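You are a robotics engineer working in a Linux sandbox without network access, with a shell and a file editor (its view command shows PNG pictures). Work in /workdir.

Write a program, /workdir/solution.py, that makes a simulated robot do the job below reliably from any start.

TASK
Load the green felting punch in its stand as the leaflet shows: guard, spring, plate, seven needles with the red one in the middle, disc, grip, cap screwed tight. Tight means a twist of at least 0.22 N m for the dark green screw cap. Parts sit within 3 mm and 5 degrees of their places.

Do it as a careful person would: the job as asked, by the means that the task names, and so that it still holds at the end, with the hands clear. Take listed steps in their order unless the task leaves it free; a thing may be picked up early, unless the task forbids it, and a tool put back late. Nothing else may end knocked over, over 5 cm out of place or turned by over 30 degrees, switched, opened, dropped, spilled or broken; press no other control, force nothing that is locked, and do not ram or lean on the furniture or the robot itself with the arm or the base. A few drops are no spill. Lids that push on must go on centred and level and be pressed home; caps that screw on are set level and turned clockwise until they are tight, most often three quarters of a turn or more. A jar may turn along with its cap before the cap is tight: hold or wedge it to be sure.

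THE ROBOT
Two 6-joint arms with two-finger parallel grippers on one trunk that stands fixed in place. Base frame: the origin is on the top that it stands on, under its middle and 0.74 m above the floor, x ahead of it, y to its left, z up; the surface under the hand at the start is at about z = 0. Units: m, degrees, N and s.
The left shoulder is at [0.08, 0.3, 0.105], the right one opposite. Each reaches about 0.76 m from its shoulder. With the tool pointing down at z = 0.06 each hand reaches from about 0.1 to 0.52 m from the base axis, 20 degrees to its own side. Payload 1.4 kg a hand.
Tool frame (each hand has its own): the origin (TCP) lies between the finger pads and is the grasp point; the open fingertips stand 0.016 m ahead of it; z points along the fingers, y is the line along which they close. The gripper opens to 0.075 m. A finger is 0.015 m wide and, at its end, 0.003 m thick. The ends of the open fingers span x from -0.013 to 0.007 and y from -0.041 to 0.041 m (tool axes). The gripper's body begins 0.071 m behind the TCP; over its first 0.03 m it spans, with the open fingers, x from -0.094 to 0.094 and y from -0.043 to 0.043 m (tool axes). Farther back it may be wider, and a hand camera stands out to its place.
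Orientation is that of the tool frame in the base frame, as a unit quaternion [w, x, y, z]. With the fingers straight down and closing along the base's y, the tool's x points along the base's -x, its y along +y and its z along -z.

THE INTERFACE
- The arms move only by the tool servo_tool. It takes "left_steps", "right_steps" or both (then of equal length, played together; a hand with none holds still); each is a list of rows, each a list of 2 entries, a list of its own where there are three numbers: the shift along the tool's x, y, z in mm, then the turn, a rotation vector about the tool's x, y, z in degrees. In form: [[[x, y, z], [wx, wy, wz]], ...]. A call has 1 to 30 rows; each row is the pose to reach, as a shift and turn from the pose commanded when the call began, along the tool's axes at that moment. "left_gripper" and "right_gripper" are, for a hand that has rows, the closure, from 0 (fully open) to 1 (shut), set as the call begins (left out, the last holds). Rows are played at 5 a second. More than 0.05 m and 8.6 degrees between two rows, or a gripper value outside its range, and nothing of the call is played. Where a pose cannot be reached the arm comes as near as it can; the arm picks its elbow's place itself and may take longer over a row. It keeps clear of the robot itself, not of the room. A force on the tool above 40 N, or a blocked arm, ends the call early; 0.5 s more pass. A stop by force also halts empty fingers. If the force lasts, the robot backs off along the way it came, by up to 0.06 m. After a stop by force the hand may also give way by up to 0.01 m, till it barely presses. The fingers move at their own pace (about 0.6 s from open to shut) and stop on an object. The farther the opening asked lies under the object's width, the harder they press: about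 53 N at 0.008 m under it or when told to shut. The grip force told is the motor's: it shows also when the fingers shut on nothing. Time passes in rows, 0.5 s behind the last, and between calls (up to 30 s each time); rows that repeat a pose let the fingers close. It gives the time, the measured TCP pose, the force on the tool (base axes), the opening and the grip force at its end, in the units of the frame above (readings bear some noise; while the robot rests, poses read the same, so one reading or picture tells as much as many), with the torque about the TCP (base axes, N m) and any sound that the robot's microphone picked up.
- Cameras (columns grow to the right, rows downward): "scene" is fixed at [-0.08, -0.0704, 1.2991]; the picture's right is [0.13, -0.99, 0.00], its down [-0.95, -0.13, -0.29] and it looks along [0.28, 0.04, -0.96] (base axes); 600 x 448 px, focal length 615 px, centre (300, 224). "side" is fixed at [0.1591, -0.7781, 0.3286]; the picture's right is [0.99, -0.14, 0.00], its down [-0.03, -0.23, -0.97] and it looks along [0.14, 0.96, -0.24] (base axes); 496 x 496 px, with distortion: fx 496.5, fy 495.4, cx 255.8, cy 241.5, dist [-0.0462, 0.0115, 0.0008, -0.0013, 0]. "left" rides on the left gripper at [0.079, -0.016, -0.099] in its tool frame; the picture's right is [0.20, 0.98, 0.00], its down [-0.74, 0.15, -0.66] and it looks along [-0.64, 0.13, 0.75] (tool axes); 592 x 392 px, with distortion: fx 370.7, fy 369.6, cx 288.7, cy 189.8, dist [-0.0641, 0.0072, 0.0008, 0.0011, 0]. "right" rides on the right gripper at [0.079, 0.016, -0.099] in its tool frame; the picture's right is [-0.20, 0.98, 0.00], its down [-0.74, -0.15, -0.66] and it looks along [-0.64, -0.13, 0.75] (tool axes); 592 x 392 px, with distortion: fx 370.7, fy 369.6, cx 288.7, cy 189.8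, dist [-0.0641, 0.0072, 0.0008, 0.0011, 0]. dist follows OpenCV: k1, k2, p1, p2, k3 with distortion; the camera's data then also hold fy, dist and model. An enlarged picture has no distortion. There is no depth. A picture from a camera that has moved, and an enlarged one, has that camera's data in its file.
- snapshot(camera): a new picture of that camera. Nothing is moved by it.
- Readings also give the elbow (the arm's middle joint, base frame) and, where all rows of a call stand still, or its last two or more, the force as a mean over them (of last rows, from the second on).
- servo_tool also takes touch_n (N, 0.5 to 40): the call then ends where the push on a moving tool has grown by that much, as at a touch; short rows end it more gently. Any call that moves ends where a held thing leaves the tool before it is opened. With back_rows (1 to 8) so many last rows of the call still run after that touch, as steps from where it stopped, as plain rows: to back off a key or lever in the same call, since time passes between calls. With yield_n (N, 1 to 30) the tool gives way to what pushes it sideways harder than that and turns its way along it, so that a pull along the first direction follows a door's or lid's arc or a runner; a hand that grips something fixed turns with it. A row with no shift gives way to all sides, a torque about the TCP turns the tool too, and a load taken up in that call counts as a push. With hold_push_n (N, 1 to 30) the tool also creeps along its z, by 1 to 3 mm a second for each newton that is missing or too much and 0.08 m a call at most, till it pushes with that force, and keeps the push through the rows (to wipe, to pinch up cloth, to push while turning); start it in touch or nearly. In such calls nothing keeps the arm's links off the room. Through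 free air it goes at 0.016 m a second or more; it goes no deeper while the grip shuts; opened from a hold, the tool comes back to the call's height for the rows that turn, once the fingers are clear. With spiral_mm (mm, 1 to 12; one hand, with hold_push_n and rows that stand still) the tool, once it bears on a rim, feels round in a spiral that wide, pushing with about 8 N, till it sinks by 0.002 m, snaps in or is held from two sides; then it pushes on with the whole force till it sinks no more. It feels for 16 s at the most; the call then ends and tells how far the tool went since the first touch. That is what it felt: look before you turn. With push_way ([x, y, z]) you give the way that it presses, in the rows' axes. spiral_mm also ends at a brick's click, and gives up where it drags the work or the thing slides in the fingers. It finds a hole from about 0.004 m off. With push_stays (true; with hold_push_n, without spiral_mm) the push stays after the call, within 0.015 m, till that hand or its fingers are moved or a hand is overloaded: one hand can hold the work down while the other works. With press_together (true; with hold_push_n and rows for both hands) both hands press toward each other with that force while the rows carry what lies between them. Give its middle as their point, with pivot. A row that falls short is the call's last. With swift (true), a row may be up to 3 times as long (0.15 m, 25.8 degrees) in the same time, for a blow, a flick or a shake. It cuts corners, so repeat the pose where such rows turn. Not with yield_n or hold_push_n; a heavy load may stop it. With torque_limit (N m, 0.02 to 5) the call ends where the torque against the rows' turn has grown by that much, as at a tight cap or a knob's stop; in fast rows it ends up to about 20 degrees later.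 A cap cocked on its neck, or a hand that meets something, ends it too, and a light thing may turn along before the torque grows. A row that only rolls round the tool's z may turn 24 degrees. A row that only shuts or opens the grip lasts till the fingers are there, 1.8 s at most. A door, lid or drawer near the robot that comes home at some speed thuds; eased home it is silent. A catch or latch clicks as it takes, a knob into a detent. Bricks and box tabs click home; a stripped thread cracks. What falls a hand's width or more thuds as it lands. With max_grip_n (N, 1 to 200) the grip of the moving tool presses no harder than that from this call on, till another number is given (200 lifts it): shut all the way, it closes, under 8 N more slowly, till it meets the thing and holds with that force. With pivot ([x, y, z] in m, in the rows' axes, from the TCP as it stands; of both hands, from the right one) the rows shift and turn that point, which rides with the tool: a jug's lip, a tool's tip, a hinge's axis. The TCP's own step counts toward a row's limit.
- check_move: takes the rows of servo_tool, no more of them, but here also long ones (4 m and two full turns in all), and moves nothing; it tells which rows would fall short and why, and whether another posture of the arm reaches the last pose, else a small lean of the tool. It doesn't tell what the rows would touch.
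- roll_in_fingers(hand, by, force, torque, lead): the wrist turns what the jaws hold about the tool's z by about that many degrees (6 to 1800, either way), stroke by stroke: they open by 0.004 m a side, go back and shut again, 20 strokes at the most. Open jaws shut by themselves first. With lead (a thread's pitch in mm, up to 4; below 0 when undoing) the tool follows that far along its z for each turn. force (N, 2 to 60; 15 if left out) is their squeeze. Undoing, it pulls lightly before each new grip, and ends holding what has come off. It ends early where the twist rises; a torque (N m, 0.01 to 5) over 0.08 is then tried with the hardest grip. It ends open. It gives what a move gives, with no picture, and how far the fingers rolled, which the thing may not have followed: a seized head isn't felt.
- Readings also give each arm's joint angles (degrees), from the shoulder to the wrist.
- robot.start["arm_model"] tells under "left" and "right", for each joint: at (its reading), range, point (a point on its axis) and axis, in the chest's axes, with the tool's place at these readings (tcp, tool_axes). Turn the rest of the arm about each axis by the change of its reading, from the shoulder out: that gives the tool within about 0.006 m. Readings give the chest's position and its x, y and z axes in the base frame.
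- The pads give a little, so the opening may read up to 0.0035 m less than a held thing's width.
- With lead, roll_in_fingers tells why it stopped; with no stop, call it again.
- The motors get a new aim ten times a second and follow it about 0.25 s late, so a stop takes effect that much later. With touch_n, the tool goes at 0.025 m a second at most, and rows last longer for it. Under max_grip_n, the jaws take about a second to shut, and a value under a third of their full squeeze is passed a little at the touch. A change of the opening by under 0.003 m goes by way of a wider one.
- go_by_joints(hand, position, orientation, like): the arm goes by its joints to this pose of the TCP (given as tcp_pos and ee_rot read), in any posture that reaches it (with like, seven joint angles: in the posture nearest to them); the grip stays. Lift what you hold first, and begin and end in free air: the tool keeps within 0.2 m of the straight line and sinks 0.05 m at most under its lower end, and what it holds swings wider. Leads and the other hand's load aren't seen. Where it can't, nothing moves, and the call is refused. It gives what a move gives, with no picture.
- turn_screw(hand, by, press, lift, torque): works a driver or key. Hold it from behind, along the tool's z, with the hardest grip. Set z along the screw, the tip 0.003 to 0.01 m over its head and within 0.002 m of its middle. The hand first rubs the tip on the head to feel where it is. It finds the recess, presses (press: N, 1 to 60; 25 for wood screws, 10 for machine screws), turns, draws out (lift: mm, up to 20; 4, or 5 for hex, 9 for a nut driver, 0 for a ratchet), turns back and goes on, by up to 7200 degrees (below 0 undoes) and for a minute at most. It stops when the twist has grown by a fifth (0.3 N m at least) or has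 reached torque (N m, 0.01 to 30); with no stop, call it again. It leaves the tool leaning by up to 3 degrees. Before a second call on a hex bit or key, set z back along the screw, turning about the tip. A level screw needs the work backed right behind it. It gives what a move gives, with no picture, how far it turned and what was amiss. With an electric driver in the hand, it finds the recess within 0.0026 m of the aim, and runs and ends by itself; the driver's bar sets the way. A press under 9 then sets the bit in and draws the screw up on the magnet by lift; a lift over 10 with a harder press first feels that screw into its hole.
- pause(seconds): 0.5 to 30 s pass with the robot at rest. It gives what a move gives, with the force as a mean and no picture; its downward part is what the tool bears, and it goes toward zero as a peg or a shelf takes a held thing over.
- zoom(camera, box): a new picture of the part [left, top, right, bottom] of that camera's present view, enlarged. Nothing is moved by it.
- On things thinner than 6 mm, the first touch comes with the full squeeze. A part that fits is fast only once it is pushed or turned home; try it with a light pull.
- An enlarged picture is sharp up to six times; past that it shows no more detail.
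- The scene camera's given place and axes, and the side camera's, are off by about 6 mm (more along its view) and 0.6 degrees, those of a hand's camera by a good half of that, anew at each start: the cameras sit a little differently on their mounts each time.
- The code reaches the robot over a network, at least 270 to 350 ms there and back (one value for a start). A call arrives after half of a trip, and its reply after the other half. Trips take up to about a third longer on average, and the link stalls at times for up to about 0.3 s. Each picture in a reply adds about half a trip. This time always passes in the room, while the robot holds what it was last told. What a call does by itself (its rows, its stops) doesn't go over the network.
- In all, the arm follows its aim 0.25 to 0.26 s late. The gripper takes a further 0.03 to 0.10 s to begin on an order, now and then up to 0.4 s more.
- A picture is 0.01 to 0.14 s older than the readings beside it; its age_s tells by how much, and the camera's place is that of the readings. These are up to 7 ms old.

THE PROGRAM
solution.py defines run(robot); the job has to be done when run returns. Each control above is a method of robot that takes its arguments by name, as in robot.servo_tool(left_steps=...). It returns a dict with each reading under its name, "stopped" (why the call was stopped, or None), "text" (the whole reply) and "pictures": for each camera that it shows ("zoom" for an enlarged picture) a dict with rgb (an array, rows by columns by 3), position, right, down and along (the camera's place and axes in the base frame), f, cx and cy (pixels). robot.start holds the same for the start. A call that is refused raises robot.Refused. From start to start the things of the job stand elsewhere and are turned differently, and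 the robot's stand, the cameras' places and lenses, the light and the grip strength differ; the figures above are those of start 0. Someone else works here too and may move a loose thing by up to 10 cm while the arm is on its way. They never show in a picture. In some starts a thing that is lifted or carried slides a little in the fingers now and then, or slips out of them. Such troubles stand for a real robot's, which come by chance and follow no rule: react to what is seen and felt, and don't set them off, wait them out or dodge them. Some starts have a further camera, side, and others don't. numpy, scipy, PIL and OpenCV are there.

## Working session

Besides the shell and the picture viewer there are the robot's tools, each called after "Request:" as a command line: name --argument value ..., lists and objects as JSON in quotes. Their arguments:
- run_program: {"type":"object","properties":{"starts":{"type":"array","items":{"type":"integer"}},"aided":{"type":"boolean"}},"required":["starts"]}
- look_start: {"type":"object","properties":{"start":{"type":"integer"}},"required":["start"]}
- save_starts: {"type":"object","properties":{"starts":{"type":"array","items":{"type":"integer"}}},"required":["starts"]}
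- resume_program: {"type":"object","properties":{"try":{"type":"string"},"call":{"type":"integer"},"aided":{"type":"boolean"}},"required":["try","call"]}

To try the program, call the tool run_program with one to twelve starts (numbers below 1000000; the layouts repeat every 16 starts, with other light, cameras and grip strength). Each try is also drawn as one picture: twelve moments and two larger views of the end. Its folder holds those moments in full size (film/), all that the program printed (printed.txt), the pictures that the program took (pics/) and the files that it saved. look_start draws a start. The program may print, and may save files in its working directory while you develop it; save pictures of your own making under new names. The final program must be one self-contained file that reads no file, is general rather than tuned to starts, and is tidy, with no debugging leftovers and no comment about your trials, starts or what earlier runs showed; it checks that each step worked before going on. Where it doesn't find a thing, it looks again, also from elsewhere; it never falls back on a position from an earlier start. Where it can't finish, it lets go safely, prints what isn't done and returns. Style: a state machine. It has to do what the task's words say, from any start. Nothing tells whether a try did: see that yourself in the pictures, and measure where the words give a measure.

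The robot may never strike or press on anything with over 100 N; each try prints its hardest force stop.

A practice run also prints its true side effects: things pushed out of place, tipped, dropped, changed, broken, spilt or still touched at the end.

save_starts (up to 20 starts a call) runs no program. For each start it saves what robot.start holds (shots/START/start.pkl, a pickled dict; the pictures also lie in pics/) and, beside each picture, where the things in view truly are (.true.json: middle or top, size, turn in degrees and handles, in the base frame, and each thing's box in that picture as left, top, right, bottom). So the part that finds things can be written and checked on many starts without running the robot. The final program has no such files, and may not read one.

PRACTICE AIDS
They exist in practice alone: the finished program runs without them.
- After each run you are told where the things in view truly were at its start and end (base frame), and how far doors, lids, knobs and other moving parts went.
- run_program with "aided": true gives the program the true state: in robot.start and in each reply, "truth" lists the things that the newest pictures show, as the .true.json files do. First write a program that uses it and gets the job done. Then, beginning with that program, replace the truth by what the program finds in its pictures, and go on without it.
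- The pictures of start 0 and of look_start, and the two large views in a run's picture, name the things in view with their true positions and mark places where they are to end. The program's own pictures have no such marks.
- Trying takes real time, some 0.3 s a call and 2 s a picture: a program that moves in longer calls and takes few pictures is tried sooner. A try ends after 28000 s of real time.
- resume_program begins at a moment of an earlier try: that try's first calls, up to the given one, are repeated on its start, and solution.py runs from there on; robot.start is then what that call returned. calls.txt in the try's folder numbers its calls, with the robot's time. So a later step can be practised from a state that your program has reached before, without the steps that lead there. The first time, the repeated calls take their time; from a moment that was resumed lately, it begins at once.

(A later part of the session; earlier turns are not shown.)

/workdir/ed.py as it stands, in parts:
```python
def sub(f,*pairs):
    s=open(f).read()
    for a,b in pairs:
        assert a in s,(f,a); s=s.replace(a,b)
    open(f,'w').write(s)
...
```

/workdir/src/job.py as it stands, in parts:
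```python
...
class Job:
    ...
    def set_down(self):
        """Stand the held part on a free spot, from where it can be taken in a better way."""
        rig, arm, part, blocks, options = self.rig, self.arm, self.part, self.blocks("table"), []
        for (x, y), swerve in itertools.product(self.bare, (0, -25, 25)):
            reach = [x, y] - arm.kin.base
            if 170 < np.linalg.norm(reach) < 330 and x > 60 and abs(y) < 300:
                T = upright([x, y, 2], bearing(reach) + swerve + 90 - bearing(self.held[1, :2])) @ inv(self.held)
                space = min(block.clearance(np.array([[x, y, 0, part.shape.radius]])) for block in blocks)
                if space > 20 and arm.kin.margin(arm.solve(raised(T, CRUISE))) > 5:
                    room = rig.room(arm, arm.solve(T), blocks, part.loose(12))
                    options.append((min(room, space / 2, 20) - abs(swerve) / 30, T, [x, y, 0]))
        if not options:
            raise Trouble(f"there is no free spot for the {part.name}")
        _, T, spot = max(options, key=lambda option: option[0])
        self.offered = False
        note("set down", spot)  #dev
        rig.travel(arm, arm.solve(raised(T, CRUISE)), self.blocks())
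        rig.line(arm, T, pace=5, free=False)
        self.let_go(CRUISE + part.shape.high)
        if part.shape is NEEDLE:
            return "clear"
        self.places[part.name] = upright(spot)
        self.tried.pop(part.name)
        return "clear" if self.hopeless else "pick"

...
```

```bash
cd /workdir && cat src/arm.py; cat fake.py; cat src/dev.py
```

```text
class Arm:
    """One arm: its readings, the command that its motors hold, and what is known of its errors."""

    PLAY = np.array([0.13, 0.02, 0.02, 0.02, 0.10, 0.12])
    LAG = np.array([[0.33, 0.95, 1.05, 0.8, 0.6, 0.56], [0.33, 0.72, 0.65, 0.7, 0.6, 0.56]])
    KICK = np.array([[0.45, 1.3, 1.1, 1.1, 0.7, 0.7], [0.45, 1.0, 0.8, 1.0, 0.7, 0.7]])
    ERROR_SPREAD = np.array([2.5, 2.5, 2.5, 2.5, 2.5, 4.0, 18.0, 18.0, 6.0, 0.3])

    def __init__(self, side, start):
        self.side = side
        self.kin = Kinematics(start["arm_model"][side], np.round(start["chest position"], 3))
        self.q = np.array(start[f"{side}_joint angles"])[Kinematics.JOINTS]
        self.slack = np.zeros(6)
        self.read(start)
        self.command = self.q.copy()
        self.lag, self.kick = self.LAG.copy(), self.KICK.copy()
        self.errors = np.zeros(len(self.ERROR_SPREAD))
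        self.sightings = []
        self.told_mount = inv(self.kin.forward(self.q)) @ camera_pose(start["pictures"][side])
        self.mount = self.told_mount
        self.load = np.zeros((0, 4))
        outward = np.sign(self.kin.base[1])
        self.palm = np.vstack([CAMERA * [1, -outward, 1, 1], PALM])
        self.rest = self.kin.inverse(pose(hand_axes(outward * 35, 30), [270, outward * 445, 250]))

    def read(self, reply):
        """Take in what the motors tell; the links follow them with some play."""
        w, x, y, z = reply[f"{self.side}_ee_rot"]
        axes = Rotation.from_quat([x, y, z, w]).as_matrix()
        q = self.kin.inverse(pose(axes, np.array(reply[f"{self.side}_tcp_pos"]) * 1000))
        self.q, self.slack = q, np.clip(self.slack - (q - self.q), -self.PLAY, self.PLAY)
        self.opening = reply[f"{self.side}_gripper_width"] * 1000
        self.force = np.array(reply[f"{self.side}_wrist_force"])
        self.moment = np.array(reply[f"{self.side}_moment"])

    def offsets(self, q, errors=None):
        """True minus told joint angles: fixed offsets, and a shoulder that sags as it leans out."""
        errors = self.errors if errors is None else errors
        return errors[:6] + np.array([0, errors[9] * q[1] / 30, 0, 0, 0, 0])

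    def tool(self, q=None, errors=None):
        """The true tool pose for told joint angles."""
        q = self.q + self.slack if q is None else q
        errors = self.errors if errors is None else errors
        return shifted(self.kin.forward(q + self.offsets(q, errors)), errors[6:9])

    def solve(self, T):
        """The told joint angles for a true tool pose."""
        q = self.kin.inverse(shifted(T, -self.errors[6:9]))
        return q - self.offsets(q - self.offsets(q))

    def jacobian(self, point):
        """Motion of a point (mm) and turn of the tool (degrees) per degree of each joint."""
        J = self.kin.jacobian(self.q + self.offsets(self.q), point - self.errors[6:9])
        return np.vstack([np.radians(J[:3]), J[3:]])

    def strain(self, q):
        """How much each joint's friction grows with the load on it."""
        return np.array([1, max(1 + 0.018 * q[1], 0.35), 1, 1, 1, 1])

    def lead(self, path):
        """Commands that run ahead of a path as far as friction holds each joint back, and the joints' last ways."""
        way, mark, commands = np.zeros(6), self.q + self.slack, []
        for q in path:
            turned = np.abs(q - mark) > 0.03
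            way, mark = np.where(turned, np.sign(q - mark), way), np.where(turned, q, mark)
            lead = np.where(way > 0, self.lag[1], self.lag[0]) * self.strain(q) + self.PLAY
            commands.append(q + np.where(way == 0, -self.slack, way * lead))
        return commands, way

    def rows(self, commands):
        steps = [inv(self.kin.forward(self.command)) @ self.kin.forward(q) for q in commands]
        return [[T[:3, 3].tolist(), np.degrees(rotvec(T[:3, :3])).tolist()] for T in steps]

    def learn(self, seen, known, height, doubt=0.0, spin=1e3):
        """Refine the arm's errors: the hand's camera has seen a thing whose pose is known within doubt mm."""
        tool = self.tool()
        seen, known = seen @ upright(UP * height), known @ upright(UP * height)
        ray = unit(seen[:3, 3] - (tool @ self.mount)[:3, 3])
        spread = 0.2 * np.eye(3) + 0.8 * np.outer(ray, ray) + doubt**2 * np.diag([1, 1, 0])
        weights = np.linalg.inv(np.linalg.cholesky(spread)), 1 / np.radians([0.8, 0.8, spin])
        self.sightings.append((self.q + self.slack, inv(tool) @ seen, known, *weights))
        self.errors = least_squares(self.misfit, self.errors, x_scale=self.ERROR_SPREAD, max_nfev=8).x

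    def misfit(self, errors):
        terms = [errors / self.ERROR_SPREAD]
        for q, in_hand, known, shift_weight, turn_weight in self.sightings:
            T = self.tool(q, errors) @ in_hand
            miss = np.r_[shift_weight @ (T - known)[:3, 3], turn_weight * rotvec(T[:3, :3] @ known[:3, :3].T)]
            terms.append(miss / (1 + miss**2 / 9) ** 0.25)
        return np.concatenate(terms)

    def hand(self, T, opening=None):
        """Balls (x, y, z, radius) that fill the hand and its load."""
        fingers = FINGER + [0, (self.opening if opening is None else opening) / 2, 0, 0]
        balls = np.vstack([self.palm, fingers, fingers * [1, -1, 1, 1], self.load])
        return np.c_[apply(T, balls[:, :3]), balls[:, 3]]

    def limbs(self, q, errors):
        """Balls that fill the arm from its foot to its wrist."""
        links = self.kin.links(q + self.offsets(q, errors))
        return np.array([[*apply(links[k], self.kin.points[k] + at) + errors[6:9], radius] for k, at, radius in LIMBS])


FINGER = np.array([(3, 1.5, 14, 2.5), (-4, 1.5, 14, 2.5), (2, 2.5, 4, 4), (-7, 2.5, 4, 4), (-17, 2.5, -2, 4),
                   (1, 4, -10, 5), (-12, 4, -12, 5), (-26, 4, -14, 5), (-2, 8, -30, 8), (-20, 8, -30, 8),
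                   (-38, 7, -32, 8), (-5, 10, -55, 11), (-30, 10, -55, 11), (-55, 9, -55, 11)])
CAMERA = np.array([(75, 17, -104, 20), (77, 19, -124, 20)])
PALM = np.array([(45, 0, -113, 17), (10, 0, -117, 13), (-44, 0, -120, 32), (-44, 0, -165, 32),
                 *((x, y, -82, 18) for x in (-10, -44, -78) for y in (-28, 0, 28)), (-82, 0, -105, 18)])
LIMBS = [(0, (0, 0, -40), 39), (0, (10, 0, 15), 44), *((1, (0, 0, z), 40) for z in (0, 50, 100, 150, 200)),
         (2, (0, 0, 0), 55), *((2, (x, 0, 60), 38) for x in (20, 70, 120, 170)), (3, (0, 0, 0), 48),
         (4, (0, 0, 60), 42)]
UPPER_LIMBS = 8


class Block:
    """An obstacle: an upright prism whose plan is a rectangle (half sides) grown by a radius."""

    def __init__(self, T, half, radius, height):
        self.back, self.half, self.radius, self.height = inv(T), np.array(half), radius, height

    def clearance(self, balls):
        p = apply(self.back, balls[:, :3])
        outside = np.abs(p[:, :2]) - self.half
        beside = np.linalg.norm(np.maximum(outside, 0), axis=1) + np.minimum(outside.max(1), 0) - self.radius
        above = p[:, 2] - self.height
        distance = np.hypot(np.maximum(beside, 0), np.maximum(above, 0)) + np.minimum(np.maximum(beside, above), 0)
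        return (distance - balls[:, 3]).min()


def gap(balls, others):
    return (cdist(balls[:, :3], others[:, :3]) - balls[:, 3:] - others[:, 3]).min()


class Trouble(Exception):
    """A step did not go as planned."""


class Rig:
    """Moves the arms against their joints' friction, round obstacles, and takes pictures."""

    SUBSETS = [list(c) for n in range(1, 7) for c in itertools.combinations(range(6), n)]
    SCATTER = 0.08
    KICK_GAIN = 0.35

    def __init__(self, robot):
        self.robot = robot
        self.lenses = robot.start["pictures"]
        self.arms = [Arm(side, robot.start) for side in ("left", "right")]

    def other(self, arm):
        return self.arms[arm is self.arms[0]]

    def play(self, arm, commands, **options):
        """Play joint commands, one a row. Returns why the call was stopped, if it was."""
        rows = []
        for before, q in zip([arm.command, *commands], commands):
            distance, angle = apart(arm.kin.forward(before), arm.kin.forward(q))
            rows += list(np.linspace(before, q, int(max(distance / 45, angle / 8)) + 2)[1:])
        for first in range(0, len(rows), 30):
            part = rows[first:first + 30]
            reply = self.robot.servo_tool(**{f"{arm.side}_steps": arm.rows(part)}, **options)
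            arm.command = part[-1]
            for each in self.arms:
                each.read(reply)
            if reply["stopped"] or "out of reach" in reply["text"]:
                note("STOP", [l for l in reply["text"].split("\n") if not l.startswith(("left_", "right_", "chest", "time", "left j", "right j"))])  #dev
                arm.command = arm.q
                self.take_hold(arm)
                return reply["stopped"] or "out of reach"
        return None

    def take_hold(self, arm):
        """Set the command to the reading: rows count from it, and it is lost after a stop and drifts with use."""
        q, told = arm.q, arm.kin.forward(arm.q)
        x, y, z, w = Rotation.from_matrix(told[:3, :3]).as_quat()
        with contextlib.suppress(self.robot.Refused):
            arm.read(self.robot.go_by_joints(hand=arm.side, position=(told[:3, 3] / 1000).tolist(),
                                             orientation=[w, x, y, z]))
            arm.command = q

    def follow(self, arm, path, wait=1, free=True, **options):
        """Lead the joints along a path, and learn from a free move how far they trail."""
        before, (commands, way) = arm.q, arm.lead(path)
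        stopped = self.play(arm, commands + commands[-1:] * wait, **options)
        record("follow", side=arm.side, before=before, path=path, way=way, command=arm.command, q=arm.q, slack=arm.slack, free=free, stopped=stopped, wait=wait)  #dev
        if stopped and free:
            raise Trouble(f"the {arm.side} arm was stopped: {stopped}")
        cell = (way > 0).astype(int), np.arange(6)
        behind = np.clip(way * (arm.command - arm.q) / arm.strain(arm.q), 0.4 * arm.LAG[cell], 1.7 * arm.LAG[cell])
        arm.lag[cell] += 0.25 * (behind - arm.lag[cell]) * (way * (arm.q - before) > 0.6) * free
        return stopped

    def line(self, arm, goal, pace=12.0, **options):
        """Move the tool straight to a pose, by pace mm a row at most."""
        start = arm.tool()
        distance, angle = apart(start, goal)
        count = int(max(distance / pace, angle / 5)) + 1
        step = np.r_[(goal - start)[:3, 3], rotvec(goal[:3, :3] @ start[:3, :3].T)]
        shares = np.r_[0.3, np.arange(1, count), count - 0.3, count] / count if count > 1 else [1.0]
        path = [arm.solve(moved(start, step * share, start[:3, 3])) for share in shares]
        if min(arm.kin.margin(q) for q in path) < 1:
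            raise Trouble(f"a pose is beyond the {arm.side} arm's reach")
        return self.follow(arm, path, **options)

    def nudge(self, arm, step):
        """Turn joints by small angles; a steady push would stick and then jump, so the least get a short kick."""
        before, way = arm.q, np.sign(step)
        cell = (way > 0).astype(int), np.arange(6)
        travel = way * (step + arm.slack + way * arm.PLAY)
        kicked = (way != 0) & (travel < 0.7)
        push = before + way * (travel + arm.lag[cell] * arm.strain(before))
        kick = before + way * (travel / self.KICK_GAIN + arm.kick[cell] * arm.strain(before))
        if stopped := self.play(arm, [np.where(kicked, kick, push), np.where(kicked, before, push)]):
            raise Trouble(f"the {arm.side} arm was stopped: {stopped}")
        gone = way * (arm.q - before)
        record("pulse", side=arm.side, amp=kick - before, kicked=kicked, travel=travel, gone=gone, d=arm.q - before)  #dev
        change = np.where(gone < 0.03, 0.25, np.clip(0.3 * (travel - gone) / self.KICK_GAIN, -0.3, 0.3))
        arm.kick[cell] = np.clip(arm.kick[cell] + change * kicked, 0.3 * arm.KICK[cell], 1.8 * arm.KICK[cell])

    def trim(self, arm, goal, point, within=0.4, turned=(1.3, 1.3, 9.0), tries=8):
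        """Close in on a pose with as few joints as will do, as each that moves adds its own scatter."""
        for left in range(tries, 0, -1):
            now = arm.tool()
            turn = np.degrees(rotvec(goal[:3, :3] @ now[:3, :3].T))
            askew = np.linalg.norm(turn / turned) > 1 and left > 3
            weights = np.r_[1, 1, 0.2, (2.0 if askew else 0.45) / np.array(turned)]
            miss = np.r_[apply(goal, point) - apply(now, point), turn] * weights
            if np.linalg.norm(miss[:2]) < within and np.abs(miss[2:]).max() < max(within / 2, 0.45):
                break
            J, options = arm.jacobian(apply(now, point)) * weights[:, None], []
            for joints in self.SUBSETS:
                A = J[:, joints]
                angles = np.linalg.solve(A.T @ A + 0.002 * np.diag((A**2).sum(0)), A.T @ miss)
                scatter = np.hypot(self.SCATTER, 0.15 * np.minimum(np.abs(angles), 1))
                options.append((((A @ angles - miss) ** 2).sum() + ((A * scatter) ** 2).sum(), angles @ np.eye(6)[joints]))
            step = min(options, key=lambda option: option[0])[1]
            note("   trim", miss / weights, step)  #dev
            self.nudge(arm, step)

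    def room(self, arm, q, blocks, opening=None, other=None):
        """Free space round an arm in a posture, less the wider berth that the robot gives itself."""
        moving = np.vstack([arm.hand(arm.tool(q), opening), arm.limbs(q, arm.errors)[3:]])
        own = gap(arm.hand(arm.kin.forward(q), opening), arm.limbs(q, 0 * arm.errors)[:UPPER_LIMBS])
        other = self.bulk(self.other(arm)) if other is None else other
        return min(own - 8, gap(moving, other) - 15, 10 * (arm.kin.margin(q) - 2.5),
                   *(block.clearance(moving) for block in blocks))

    def bulk(self, arm, q=None):
        q = arm.q if q is None else q
        return np.vstack([arm.hand(arm.tool(q)), arm.limbs(q, arm.errors)])

    def legs(self, arm, stations):
        """Rows that ease from posture to posture."""
        path = []
        for a, b in zip(stations, stations[1:]):
            poses = [arm.kin.forward(q) for q in np.linspace(a, b, 5)]
            distance, angle = np.sum([apart(A, B) for A, B in zip(poses, poses[1:])], 0)
            count = int(max(distance / 36, angle / 6.5)) + 1
            path += [a + (b - a) * share for share in np.r_[np.arange(count) + 0.5, count] / count if distance > 0.5]
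        return path

    def allowed(self, arm, path):
        """Whether the robot finds every posture of a path in reach and clear of itself."""
        picked = arm.lead(path)[0][::-(len(path) // 30 + 1)][::-1]
        try:
            return "short" not in self.robot.check_move(**{f"{arm.side}_steps": arm.rows(picked)})["text"]
        except self.robot.Refused:
            return False

    def route(self, arm, goal, blocks):
        """A clear path to a posture: straight in joint space, or with the shoulder drawn back on the way."""
        start, other = arm.q + arm.slack, self.bulk(self.other(arm))
        ends = [(arm.tool(q)[:3, 3], self.room(arm, q, blocks, other=other)) for q in (start, goal)]

        def clear(q):
            point = arm.tool(q)[:3, 3]
            wanted = min(15, *(room - 2 + 0.1 * np.linalg.norm(point - end) for end, room in ends))
            return self.room(arm, q, blocks, other=other) >= wanted

        def detours(q):
            tucked = np.r_[q[0], arm.rest[1:]]
            lifted = [q - [0, lift, 0, 0, 0, 0] for lift in (8, 18, 30)]
            over = arm.solve(raised(arm.tool(q), 70))
            return [[], [over], *([p] for p in lifted), [tucked], [over, tucked], [lifted[1], tucked]]

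        plans = [[start, *out, *back[::-1], goal] for out in detours(start) for back in detours(goal)]
        refusals = 0
        for plan in sorted(plans, key=lambda plan: np.abs(np.diff(plan, axis=0)).max(1).sum() + 3 * len(plan)):
            path = self.legs(arm, plan)
            between = [(a + b) / 2 for a, b in zip(path, path[1:])]
            if refusals < 5 and all(map(clear, path + between)):
                if not path or self.allowed(arm, path):
                    return path
                refusals += 1
        return None

    def try_travel(self, arm, goal, blocks):
        """Go to a posture if there is a way; the other arm makes room if it has to."""
        path, other = self.route(arm, goal, blocks), self.other(arm)
        if path is None and (aside := self.route(other, other.rest, blocks)):
            self.follow(other, aside)
            path = self.route(arm, goal, blocks)
        if path:
            self.follow(arm, path, wait=2)
            self.take_hold(arm)
        return path is not None

    def travel(self, arm, goal, blocks):
        if not self.try_travel(arm, goal, blocks):
            raise Trouble(f"the {arm.side} arm has no clear way")

    def grip(self, arm, opening, force=200.0):
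        """Set the jaws to an opening (mm), squeezing no harder than a force."""
        closure = float(np.clip(1 - opening / 75, 0, 1))
        self.play(arm, [arm.q] * 2, **{f"{arm.side}_gripper": closure}, max_grip_n=force)

    def zoom(self, camera, T, point, radius):
        """An enlarged picture that shows a ball round a point, for a camera that stands at T."""
        lens = self.lenses[camera]
        size = np.array(lens["rgb"].shape[1::-1])
        p = apply(inv(T), point)
        half = size / 2 * np.clip(2 * lens["f"] * radius / p[2] / size.min(), 1 / 6, 1)
        middle = np.clip([lens["cx"], lens["cy"]] + lens["f"] * p[:2] / p[2], half, size - half)
        box = [int(round(edge)) for edge in (*(middle - half), *(middle + half))]
        return View(self.robot.zoom(camera=camera, box=box)["pictures"]["zoom"])

    def look(self, arm, point, radius):
        """A hand camera's view of a point, placed where the camera truly is."""
        view = self.zoom(arm.side, arm.tool() @ arm.mount, point, radius)
        view.T = arm.tool() @ arm.mount
        return view

    def vantage(self, arm, targets, cost, blocks, other, berth=18.0, extent=30.0):
        """The posture of least cost(bearing, elevation, distance) whose camera has a free view of some points."""
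        options, target = [], np.mean(targets, 0)
        for toward, elevation, swerve, lean in itertools.product(
                range(-150, 151, 10), range(12, 75, 8), (-30, -15, 0, 15, 30), range(-8, 61, 8)):
            ray = np.r_[np.cos(np.radians([toward, toward - 90])) * np.cos(np.radians(elevation)),
                        -np.sin(np.radians(elevation))]
            axes = hand_axes(toward + swerve, lean)
            x, y, z = ray @ axes @ arm.mount[:3, :3]
            if abs(x) < 0.5 * z and abs(y) < 0.3 * z:
                options += [(cost(toward, elevation, distance) + 0.5 * abs(x), ray, axes, distance)
                            for distance in (150, 180, 215, 250, 290, 340)]
        best = 6.0, None
        for _, ray, axes, distance in sorted(options, key=lambda option: option[0]):
            q = arm.solve(pose(axes, target - ray * distance - axes @ arm.mount[:3, 3]))
            if arm.kin.margin(q) > 5 and all(self.sees(arm, q, point, extent, other) for point in targets):
                room = self.room(arm, q, blocks, other=other)
                if room > berth:
                    return q
                best = (room + 2, q) if room > best[0] else best
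        if best[1] is None:
            raise Trouble(f"the {arm.side} camera has no place to look from")
        note("tight vantage", *best)  #dev
        return best[1]

    def sees(self, arm, q, target, extent, other):
        """Whether a target is well within a hand camera's picture, hidden neither by its fingers nor by the other arm."""
        T = arm.tool(q)
        x, y, z = apply(inv(T @ arm.mount), target)
        sight = np.linspace([*(T @ arm.mount)[:3, 3], 0], [*target, extent], 24)[5:]
        far = other[np.linalg.norm(other[:, :3] - target, axis=1) > 70]
        return abs(x) < 0.6 * z and abs(y) < 0.35 * z and gap(sight, np.vstack([arm.hand(T)[4:], far])) > 0
# dry run: ideal kinematic robot, blank pictures, vision stubbed
import sys,pickle,os,json,glob,time
os.makedirs('/tmp/fake'+sys.argv[1],exist_ok=True); src=open('/workdir/solution.py').read(); os.chdir('/tmp/fake'+sys.argv[1])
exec(compile(src,'/workdir/solution.py','exec'))
class Fake:
    class Refused(Exception): pass
    def __init__(s,st):
        s.start=pickle.load(open(f'/workdir/shots/{st}/start.pkl','rb'))
        s.start['truth']=[t for k in (st%16,st%16+16) for f in glob.glob(f'/workdir/shots/{k}/pics/*.true.json') for t in json.load(open(f))['things']]
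        if st%16 in(1,13): s.start['truth'].append(dict(name='green punch barrel',centre=[.265,.02,.07] if st==1 else [.215,-.03,.07],yaw=-90))
        s.A={h:Arm(h,s.start) for h in('left','right')}; s.T={h:a.kin.forward(a.q) for h,a in s.A.items()}; s.w={h:.075 for h in s.A}; s.t=0
    def reply(s):
        r=dict(stopped=None,text='',time=s.t,truth=[])
        for h,T in s.T.items():
            x,y,z,w=Rotation.from_matrix(T[:3,:3]).as_quat(); r.update({h+'_ee_rot':[w,x,y,z],h+'_tcp_pos':T[:3,3]/1000,h+'_gripper_width':s.w[h],h+'_wrist_force':[0,0,0],h+'_moment':[0,0,0]})
        return r
    def servo_tool(s,**k):
        for h in s.T:
            if h+'_steps' in k: a,b=k[h+'_steps'][-1]; s.T[h]=s.T[h]@pose(rot(np.radians(b)),a); s.t+=.9+.2*len(k[h+'_steps'])
            if h+'_gripper' in k: s.w[h]=.075*(1-k[h+'_gripper']) or s.w[h]-.012
        return s.reply()
    def go_by_joints(s,**k): s.t+=1; return s.reply()
    def check_move(s,**k): s.t+=.3; return dict(text='ok')
    def zoom(s,camera,box):
        p=dict(s.start['pictures'][camera]); s.t+=.5
        if camera in s.T: C=s.T[camera]@s.A[camera].told_mount; p.update(position=C[:3,3]/1000,right=C[:3,0],down=C[:3,1],along=C[:3,2])
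        return dict(pictures=dict(zoom=p),truth=[])
Arm.LAG=Arm.LAG*0+.06; Arm.PLAY=Arm.PLAY*0
find=lambda v,s,T,*a,**k:(T,.9)
find_in_pair=lambda v,s,T,*a,**k:(T,[.9,.9])
fit=lambda v,s,T,*a,**k:(T,[.9]*len(v))
find_needle=lambda v,T,*a,**k:(T,[.9]*len(v))
COL=itertools.cycle([0,0,1,0,0,0,0])
needle_colours=lambda *a:np.array([[200,40,40.] if next(COL) else [200,190,40]])
Part.fills=lambda s,o:True; Job.find_released_needle=lambda s,v:s.goal(23)
show=lambda *a,**k:None
def tp(n):
    t=[t for t in f.start['truth'] if t['name']==NAMES[n]]
    return upright(np.array(t[0]['centre'])*[1000,1000,0],t[0]['yaw']+90*(n in('barrel','rack','leaflet')))@upright([-97*(n=='leaflet'),0,0]) if t else None
find_leaflet=lambda v:tp('leaflet'); find_rack=lambda v:tp('rack'); find_round=lambda n,v,ok:tp(n) if ok(tp(n)[:3,3]) else None; find_standing=lambda v,s,T,sp:T
bare_spots=lambda v:TABLE[(TABLE[:,:2]%20==0).all(1),:2]
for st in sys.argv[1:]:
    DEV.update(n=0,log=None); t=time.time(); f=Fake(int(st))
    try: run(f)
    except Trouble as e: print('TROUBLE',e)
    print(st,DEV['n'],round(f.t),round(time.time()-t),' '.join(l.split('plan')[1].strip().replace('needle ','n').replace('left ','L').replace('right ','R').replace(', ',',') for l in open('notes.txt') if 'grasp plan' in l),[l for l in open('notes.txt') if 'TROUBLE' in l][:2])


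import os, pickle, time, json
np.set_printoptions(precision=2, suppress=True, linewidth=190)
DEV = dict(calls=[], records=[], n=0, time=0, truth={}, log=None, dir='dbg')
def note(*a):
    if DEV['log'] is None: DEV['log'] = open('notes.txt', 'w')
    print(f"[{DEV['n']}]", *[round(float(x), 2) if isinstance(x, (float, np.floating)) else x for x in a], file=DEV['log'], flush=True)
def record(kind, **k): DEV['records'].append(dict(k, kind=kind, n=DEV['n']))
def show(tag, views, items=(), others=()):
    os.makedirs(DEV['dir'], exist_ok=True); ims = []
    record('show', tag=tag, views=[v.T for v in views], poses=[T for _, T in items])
    for view in views:
        im = np.ascontiguousarray(view.rgb[:, :, ::-1]).copy()
        for k, (sh, T) in enumerate(items):
            p, t = visible_outline(view, sh, T, [o for o in list(items) + list(others) if o[0] is not sh])
            for u in view.project(apply(T, p)): cv2.circle(im, tuple(np.round(u * 16).astype(int)), 10, [(255, 0, 255), (0, 255, 255), (255, 128, 0)][k % 3], -1, cv2.LINE_AA, 4)
        ims.append(im[::-1, ::-1] if view.T[2, 1] > 0 else im)
    h = max(i.shape[0] for i in ims)
    cv2.imwrite(f"{DEV['dir']}/{DEV['n']:04d}_{tag.replace(' ', '_')}.jpg", np.hstack([np.pad(i, ((0, h - i.shape[0]), (0, 0), (0, 0))) for i in ims]), [cv2.IMWRITE_JPEG_QUALITY, 92])
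NAMES = dict(barrel='green punch barrel', rack='beech needle rack', leaflet='punch leaflet', guard='clear guard tube', spring='guard spring', plate='white needle plate', disc='black pressure disc', grip='orange grip ring', cap='dark green screw cap')
def true_place(part, job):
    for t in DEV.get('last', {}).get('truth', []):
        if t['name'] == NAMES['barrel']: DEV['off'] = job.places['barrel'][:3, 3] - np.array(t['centre']) * [1000, 1000, 0]
    tr = DEV.get('last', {}).get('truth', []); c = (job.goal(0) if job.part else job.places['barrel'])[:3, 3] - DEV.get('off', 0)
    ts = [t for t in tr if t['name'] == NAMES.get(part.name) or (part.shape is NEEDLE and 'needle' in t['name'] and t['name'] not in NAMES.values() and np.linalg.norm(np.array(t['centre'][:2]) * 1000 - c[:2]) < 5)]
    return ' '.join(f"TRUE {np.round(np.array(t['centre'][:2]) * 1000 - c[:2])} t{t.get('tilt')} z{t.get('foot_top_z')}" for t in ts)
RESUME, STOP = None, None
def _plain(o): return {k: v for k, v in o.__dict__.items() if k not in ('rig', 'arm', 'kin', 'robot', 'arms')}
def checkpoint(job):
    note('STATE', job.state, job.part.name if job.part else '', 't', DEV['time'])
    os.makedirs('state', exist_ok=True)
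    pickle.dump(dict(job=_plain(job), arm=job.arm and job.arm.side, arms=[_plain(a) for a in job.rig.arms], n=DEV['n']), open(f"state/{DEV['n']}.pkl", 'wb'))
    return STOP and STOP(job)
def resumed(job, robot):
    if RESUME:
        d = pickle.load(open(f'/workdir/runs/{RESUME[0]}/state/{RESUME[1]}.pkl', 'rb')); job.__dict__.update(d['job']); DEV['n'] = d['n']
        for a, x in zip(job.rig.arms, d['arms']):
            a.__dict__.update(x)
            if a.side == d['arm']: job.arm = a
    return job
class Recorder:
    def __init__(s, robot):
        s.r, s.start, s.Refused = robot, robot.start, robot.Refused
        if RESUME: s.start = pickle.load(open(f'/workdir/runs/{RESUME[0]}/calls.pkl', 'rb'))
        s.file = open('calls.pkl', 'wb'); pickle.dump(s.start, s.file)
    def __getattr__(s, name):
        def call(**k):
            try: r = getattr(s.r, name)(**k)
            except s.Refused as e:
                pickle.dump((name, k, str(e)), s.file); note('REFUSED', name, e); raise
            DEV['n'] += 1; DEV['time'] = r.get('time', DEV['time']); DEV['last'] = r
            for l in r.get('text', '').split('\n'):
                if 'sound' in l or 'heard' in l: note('SOUND', l)
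            keep = dict(r, pictures={c: dict(p, rgb=cv2.imencode('.png', p['rgb'])[1]) for c, p in r.get('pictures', {}).items()})
            keep['n'] = DEV['n']; pickle.dump((name, k, keep), s.file); s.file.flush()
            return r
        return call
_run = run
def run(robot):
    t = time.time()
    try: _run(Recorder(robot))
    finally:
        pickle.dump(DEV['records'], open('records.pkl', 'wb')); note('real', time.time() - t, 'cpu', time.process_time())
```

```bash
cd /workdir && cat ed.py mk.sh && grep -n "def best_match" -A14 src/vis.py && python3 - <<'E'
from ed import *
import inspect
print(inspect.signature(sub))
E
```

```text
def sub(f,*pairs):
    s=open(f).read()
    for a,b in pairs:
        assert a in s,(f,a); s=s.replace(a,b)
    open(f,'w').write(s)
def between(f,a,b,new):
    s=open(f).read(); i=s.index(a); j=s.index(b,i+1) if b else len(s); open(f,'w').write(s[:i]+new+s[j:])
#!/bin/bash
cat src/kin.py src/vis.py src/shapes.py src/arm.py src/scene.py src/job.py "$@" src/dev.py > solution.py && python3 -m py_compile solution.py
342:def best_match(views, shape, trials, others=()):
343-    """The trial pose whose outline lies best on the edges in the views."""
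344-    scores = np.zeros(len(trials))
345-    for view in views:
346-        field = edge_field(view.smooth, 1.2)
347-        points, tangents = visible_outline(view, shape, trials[len(trials) // 2], others)
348-        for k, trial in enumerate(trials if len(points) else ()):
349-            pixels, normals = in_picture(view, trial, points, tangents)
350-            scores[k] += (view.sample(pixels, field) * doubled(normals)).sum() / len(points)
351-    return trials[np.argmax(scores)]
352-
353-
354-def find_in_pair(views, shape, T, others=(), tilt=10.0, spin=0.01, **where):
355-    """Find a shape near T in the first view, then along that line of sight in the second, and fit it to both."""
356-    fits = [(T, [0.0, 0.0])]
(f, *pairs)
```

```bash
cd /workdir && cat src/scene.py src/shapes.py
```

```text
TABLE = np.mgrid[-80:531:10, -420:441:10, 0:1].reshape(3, -1).T


class Plan:
    """What a view shows of a level over the table, as if from straight above: rows along x, a pixel a mm."""

    def __init__(self, view, height, cast):
        level = TABLE + UP * height
        seen = level[view.shows(view.project(level))]
        self.corner, far = seen.min(0), seen.max(0)
        grid = np.moveaxis(np.mgrid[:far[0] - self.corner[0] + 1, :far[1] - self.corner[1] + 1, :1][..., 0], 0, -1)
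        self.rgb = view.sample(view.project(grid + self.corner))
        self.tone = tones(self.rgb) - cast

    def peaks(self, scores, count):
        """The highest local maxima of a map, as (score, point)."""
        cells = np.argwhere(scores == cv2.dilate(scores, np.ones((21, 21))))
        cells = cells[np.argsort(-scores[tuple(cells.T)])[:count]]
        return [(scores[x, y], self.corner + [x, y, 0]) for x, y in cells]

    def ring(self, centre, inner, outer):
        """The tones between two radii round a point."""
        points = join([circle(radius, 0, 60) for radius in np.linspace(inner, outer, 4)])[0] + centre - self.corner
        cells = np.clip(np.round(points[:, :2]).astype(int), 0, np.array(self.tone.shape[:2]) - 1)
        return self.tone[tuple(cells.T)]

    def match(self, image, pattern, reach, yaws):
        """The upright pose at which pattern(x, y) lies best on a map, and how well."""
        grid, found = np.mgrid[-reach:reach + 1, -reach:reach + 1], []
        for yaw in yaws:
            kernel = pattern(*np.tensordot(upright([0, 0, 0], -yaw)[:2, :2], grid, 1)).astype(np.float32)
            scores = cv2.filter2D(image, -1, kernel / kernel[kernel > 0].sum(), borderType=cv2.BORDER_CONSTANT)
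            found += [(score, upright(point * [1, 1, 0], yaw)) for score, point in self.peaks(scores, 1)]
        return max(found, key=lambda item: item[0])[::-1]


def tones(rgb):
    """Lightness, redness and blueness, on a logarithmic scale."""
    return np.log(rgb + 12) @ np.array([[1, 3, 0], [1, -3, -3], [1, 0, 3]], np.float32) / 3


def colour_cast(views):
    """The tint that a camera gives to the grey table."""
    pixels = [view.project(TABLE) for view in views]
    table = np.vstack([tones(view.sample(at))[view.shows(at)] for view, at in zip(views, pixels)])
    return np.median(table, 0) * np.float32([0, 1, 1])


@dataclass(frozen=True)
class Top:
    """How a round part looks from above."""

    height: float
    radii: tuple    # of the edges of its top
    rim: tuple      # the radii between which it is judged
    looks: tuple    # lightness against the table, redness, blueness and speckle of the rim, lightness of the middle
    leeway: tuple

    def candidates(self, view, cast):
        """The places that the part may have in a view, as (score, point)."""
        plan = Plan(view, self.height, cast)
        points, tangents = join([circle(radius, 0) for radius in self.radii])
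        kernel = np.zeros((61, 61, 2), np.float32)
        np.add.at(kernel, tuple(np.round(points[:, :2] + 30).astype(int).T), doubled(tangents[:, :2] * [-1, 1]))
        field = edge_field(plan.rgb, 0.7)
        roundness = sum(cv2.filter2D(field[..., k], -1, kernel[..., k]) for k in range(2)) / len(points)
        for score, centre in plan.peaks(roundness, 12):
            rim, table = plan.ring(centre, *self.rim), np.median(plan.ring(centre, 28, 40)[:, 0])
            speckle = np.abs(rim[3:, 0] - rim[:-3, 0]).mean()
            looks = np.r_[np.median(rim, 0) - [table, 0, 0], speckle, np.median(plan.ring(centre, 3, 9)[:, 0]) - table]
            record("top", score=score, centre=centre, looks=looks)  #dev
            yield score - 0.13 * np.linalg.norm((looks - self.looks) / self.leeway), centre * [1, 1, 0]


TOPS = {
    "barrel": Top(92, (19.8, 17.5), (18.2, 19.2), (0.15, -0.22, -0.18, 0.1, -0.7), (0.25, 0.05, 0.05, 0.06, 0.4)),
    "guard": Top(35, (17, 13.2), (14.3, 15.9), (0.25, -0.01, 0, 0.02, -0.1), (0.08, 0.04, 0.04, 0.025, 0.18)),
    "spring": Top(16, (16.5, 14.9), (14.5, 16.9), (-0.2, 0.01, 0.01, 0.13, -0.25), (0.12, 0.04, 0.04, 0.04, 0.12)),
    "plate": Top(25, (19.6, 17), (13, 18.5), (0.32, 0.04, -0.04, 0.05, 0.44), (0.12, 0.04, 0.04, 0.03, 0.12)),
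    "disc": Top(10, (16.4,), (9, 13), (-0.87, 0.03, 0, 0.02, -0.85), (0.17, 0.05, 0.05, 0.025, 0.17)),
    "grip": Top(20, (24.8, 21.3), (22.4, 23.8), (-0.06, 0.54, -0.64, 0.05, -0.4), (0.25, 0.12, 0.18, 0.08, 0.3)),
    "cap": Top(38, (24.5,), (14, 22), (-0.5, -0.57, -0.3, 0.07, -0.48), (0.25, 0.15, 0.07, 0.06, 0.3))}


def find_round(name, views, allowed):
    """The likeliest allowed place of a round part in the views of one camera, or None."""
    cast = colour_cast(views)
    found = [item for view in views for item in TOPS[name].candidates(view, cast) if allowed(item[1])]
    score, point = max(found, key=lambda item: item[0], default=(0, None))
    note("found", name, score, point, "next", max([s for s, p in found if np.linalg.norm(p - point) > 25], default=0))  #dev
    return upright(point) if score > 0.3 else None


def find_rack(view):
    """The rough pose of the rack: a long strip of wood with bare table round it."""
    plan = Plan(view, 25, colour_cast([view]))
    wood = np.clip((plan.tone[..., 1] - plan.tone[..., 2]) / 0.2 - 1, 0, 1)
    T, score = plan.match(wood, lambda x, y: 1.5 * oblong(x, y, (25, 110)) - 0.5 * oblong(x, y, (45, 135)),
                          145, range(-90, 90, 3))
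    note("found rack", score)  #dev
    return T if score > 0.55 else None


def find_leaflet(view):
    """The pose of the leaflet's lower edge, with x pointing toward its back."""
    plan = Plan(view, 0, colour_cast([view]))
    white = plan.tone[..., 0] - np.abs(plan.tone[..., 1] - plan.tone[..., 2])
    step = np.clip(white - np.roll(white, 7, axis=0), 0, 0.25) / 0.25
    step[:250] = 0
    T, score = plan.match(step, lambda x, y: 1.0 * oblong(x - 3, y, (2, 210)), 215, np.arange(-45, 45, 0.75))
    note("found leaflet", score)  #dev
    return T if score > 0.35 else None


def bare_spots(view):
    """The points of the table round which a view shows nothing coloured."""
    plan = Plan(view, 0, colour_cast([view]))
    coloured = cv2.dilate(np.abs(cv2.blur(plan.tone[..., 1], (9, 9))), np.ones((91, 91))) > 0.1
    return np.argwhere(~coloured[::20, ::20]) * 20 + plan.corner[:2]


def standing(view, T, height):
    """The pose on the table of a thing seen at T, going by the line of sight to a height on it."""
    return upright(view.on_level(view.project(apply(T, UP * height)), height) * [1, 1, 0], bearing(T[:2, 0]))


def find_standing(view, shapes, T, spins):
    """The exact pose of shapes that stand together on the table near T, or None."""
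    group = Group([(shape, np.eye(4)) for shape in shapes])
    T, support = find(view, group, T, shift=(20, 20, 0.5), tilt=0.01, spin=90, span=10, depths=(0,), spins=spins)
    note("standing", T[:3, 3], bearing(T[:2, 0]), support); show("standing", [view], [(group, T)])  #dev
    return standing(view, T, 50) if support > 0.35 else None


def hexagon(across_flats, height):
    corners = circle(across_flats / np.sqrt(3), height, 6)[0]
    return [line(corners[i - 1], corners[i], 10) for i in range(6)]


def coil(turns):
    heights = np.interp(turns, [0, 1, 5, 6], [0.6, 1.8, 22.2, 23.4])
    return np.c_[15.7 * np.cos(2 * np.pi * turns), 15.7 * np.sin(2 * np.pi * turns), heights]


HOLES = np.vstack([[0, 0, 20.0], circle(9.0, 20.0, 6)[0]])
TURNS = np.linspace(0, 6, 200)

BARREL = Turned(
    [(15, 48), (23, 48), (23, 60), (20.5, 60), (20.5, 89), (19.4, 92), (18.3, 92), (17.5, 91), (17.5, 51), (15, 51)],
    [circle(19.4, 92), circle(18.3, 92), circle(17.5, 91), *(circle(20.3, z, 48) for z in (89, 86, 83)),
     *hexagon(46, 60)],
    [((20.5, 60), (20.5, 80), 14)])
GUARD = Turned(
    [(13.2, 0), (14, 0), (15, 1.4), (15, 32), (17, 32), (17, 35), (13.2, 35)],
    [circle(17, 35), circle(13.2, 35), circle(17, 32), circle(13.2, 32), circle(15, 1.4)],
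    [((15, 2), (15, 32), 22)])
SPRING = Wire(coil(TURNS), unit(coil(TURNS + 0.001) - coil(TURNS - 0.001)), 0.55)
PLATE = Turned(
    [(0, 0), (15.6, 0), (17.1, 1.5), (17.1, 12), (19.6, 12), (19.6, 25), (17.5, 25), (16.8, 24), (16.8, 20), (0, 20)],
    [circle(19.6, 25), circle(17.5, 25), circle(19.6, 12), circle(17.1, 1.5), *(circle(2.6, 20, 16, h) for h in HOLES)],
    [((19.6, 12), (19.6, 25), 10), ((17.1, 2), (17.1, 12), 8)])
DISC = Turned(
    [(0, 0), (15.4, 0), (16.4, 1), (16.4, 13), (15.4, 14), (0, 14)],
    [circle(15.4, 14), circle(16.4, 13), circle(16.4, 1)],
    [((16.4, 1), (16.4, 13), 10)])
GRIP = Turned(
    [(20.9, 1), (21.9, 0), (24.4, 0), (25.2, 1), (25.2, 19), (24.4, 20), (21.9, 20), (20.9, 19)],
    [circle(24.4, 20), circle(21.9, 20), circle(20.9, 19), circle(25.2, 1), circle(20.9, 1)],
    [((25.2, 1), (25.2, 19), 12)])
RIBS = [line(*apply(upright([0, 0, 0], turn + aside), [(radius, 0, 3), (radius, 0, 35.5)]), 5)
        for turn in np.arange(16) * 22.5 for radius, aside in ((24.5, -2.25), (25.2, 0), (24.5, 2.25))]
CAP = Domed(24.5, 43.7, 6.7, [circle(24.3, 0, 120), *RIBS], [((24.5, 2), (24.5, 36), 12)])
PLAIN_CAP = Domed(24.5, 43.7, 6.7, [circle(24.3, 0, 120)], [((24.5, 2), (24.5, 36), 12)])
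STAND = Box((35.4, 43.8), 48, 56, bore=20)
STAND_FOOT = Box((39.6, 61.8), 0, 8)
RACK = Box((14.1, 108.1), 6, 46)
RACK_FOOT = Box((24.2, 111.9), 0, 6)
SLOTS = np.array([(0.0, y, 8.0) for y in range(-90, 91, 30)])
HEAD = circle(0.8, 78, 8)[0]
PAINT = 59.0


def needle_radius(height):
    return np.interp(height, [36.6, 44.7, PAINT - 0.1, PAINT], [0.55, 0.9, 0.9, 1.02])


NEEDLE = Wire(*line((0, 0, 0), (0, 0, 79), 40), needle_radius(np.linspace(1, 78, 40)))


def trace_needle(view, T, heights, span, swing):
    """The plane through the camera that holds the needle seen near T, and how clearly it shows.

    Its stretch between the heights is sought span mm aside at the upper end, turned by up to swing degrees.
    """
    step = 0.1
    axis = apply(T, np.outer(heights, UP))
    side = unit(np.cross(T[:3, 2], axis[-1] - view.eye))
    slopes = np.outer(np.tan(np.radians(np.arange(-swing, swing + 0.1, 0.2))), heights[-1] - heights)
    half = int((span + slopes.max() + 2) / step)
    pixels = view.project(axis[:, None] + side * step * np.arange(-half, half + 1)[:, None])
    strip = view.sample(pixels)
    slope = np.sqrt((np.gradient(strip, step, axis=1) ** 2).mean(2)) * view.shows(pixels)
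    edge = slope / (slope + 25)
    ridge = np.array([np.sqrt(np.roll(row, k) * np.roll(row, -k))
                      for row, k in zip(edge, np.round(needle_radius(heights) / step).astype(int))])
    trials = slopes[:, None] + np.arange(-span, span + step / 2, step)[:, None]
    cells = np.arange(len(heights)), half + np.round(trials / step).astype(int)
    painted = np.clip(warmth(strip), 0, 0.6) * (heights > PAINT)[:, None]
    best = np.unravel_index((ridge + painted)[cells].sum(2).argmax(), trials.shape[:2])
    ends = (axis + side * trials[best][:, None])[[0, -1]] - view.eye
    return unit(np.cross(*ends)), float(ridge[cells][best].mean())


def needle_colours(view, T, heights):
    """The colours along the side of a needle that faces the camera."""
    near = unit(apply(inv(T), view.eye) * [1, 1, 0])
    return view.sample(view.project(apply(T, np.outer(heights, UP) + near)))


def find_needle(views, T, low, high, span=5.0, swing=12.0):
    """The pose of a needle near T whose stretch from low to high is in sight, and its support in each view."""
    planes, support = zip(*(trace_needle(view, T, np.arange(low, high), span, swing) for view in views))
    planes, ends = np.array(planes), apply(T, [[0, 0, 0], [0, 0, high]])
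    for end in ends:
        aside = [plane @ (view.eye - end) for plane, view in zip(planes, views)]
        end += T[:3, :2] @ np.linalg.lstsq(planes @ T[:3, :2], aside, rcond=0.1)[0]
    T = pose(rot(np.cross(T[:3, 2], unit(ends[1] - ends[0]))) @ T[:3, :3], ends[0])
    heights = np.arange(PAINT - 22, high + 2, 0.25)
    paint = np.mean([np.clip(warmth(needle_colours(view, T, heights)), 0, 0.6) for view in views], 0)
    rise = np.correlate(paint, np.r_[-np.ones(12), 0, np.ones(12)] / 12, "valid")
    if rise.max() < 0.2:
        return T, [0.0] * len(views)
    return T @ upright(UP * (heights[12 + rise.argmax()] - PAINT)), list(support)
```

```bash
cd /workdir && python3 - <<'E'
from ed import *
sub('fake.py',("find_needle=lambda","best_match=lambda v,s,trials,*a,**k:trials[len(trials)//2]\nfind_needle=lambda"))
sub('src/job.py',("itertools.product(self.bare, (0, -25, 25))","itertools.product(self.bare, range(-75, 76, 25))"))
E
./mk.sh; (python3 fake.py 9 11 & python3 fake.py 10 15; wait); grep -n "set down\|TROUBLE" /tmp/fake10/notes.txt | head
```

```text
Not done: tightening the cap
9 760 1114 13 guard 0.16 L(-20,20,0) spring 0.68 L(-40,20,0) plate 0.69 L(40,20,0) red n0.6 L(-30,20,0) n1 0.81 L(-30,20,0) n2 0.77 L(-30,20,0) n3 0.55 L(-30,20,0) n4 0.64 L(-30,20,0) n5 0.41 L(-20,20,0) n6 0.33 L(-10,20,0) disc 0.16 R(30,20,0) grip 1.29 R(10,20,0) cap 0.14 R(40,20,0) []
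Not done: tightening the cap
11 783 1147 13 guard 0.03 R(80,20,0) spring 0.06 L(-50,20,0) plate 1.41 L(30,20,0) red n2.1 L(-20,25,0) n1 2.57 R(40,20,0) n2 2.59 L(-20,25,0) n3 1.55 L(-20,25,0) n4 1.31 L(-20,25,0) n5 1.25 L(-20,25,0) n6 1.28 L(-20,25,0) disc 0.12 R(10,20,0) grip 0.49 R(20,20,0) cap 4.9 R(0,10,0) []
Not done: tightening the cap
10 792 1188 17 guard 0.61 L(-90,20,0) spring 0.16 L(-70,20,0) plate 2.52 L(-110,20,0) red n1.66 R(40,20,0) n1 0.66 R(40,20,0) n2 1.23 R(40,20,0) n3 2.28 R(40,20,0) n4 2.71 R(40,20,0) n5 2.63 L(-30,30,0) n6 2.35 L(-30,30,0) disc 19.8 R(-20,-30,-12) disc 0.88 R(-20,20,0) grip 0.24 R(10,20,0) cap 2.16 R(10,20,0) []
Not done: tightening the cap
15 785 1145 13 guard 0.0 L(-40,20,0) spring 0.1 L(-50,20,0) plate 0.02 L(-10,20,0) red n2.93 L(-20,25,0) n1 2.27 R(40,20,0) n2 3.27 R(50,20,0) n3 2.45 L(-20,25,0) n4 2.13 L(-20,25,0) n5 1.74 L(-20,25,0) n6 1.44 L(-20,25,0) disc 1.0 R(30,20,0) grip 0.48 R(20,20,0) cap 0.12 R(70,20,0) []
```

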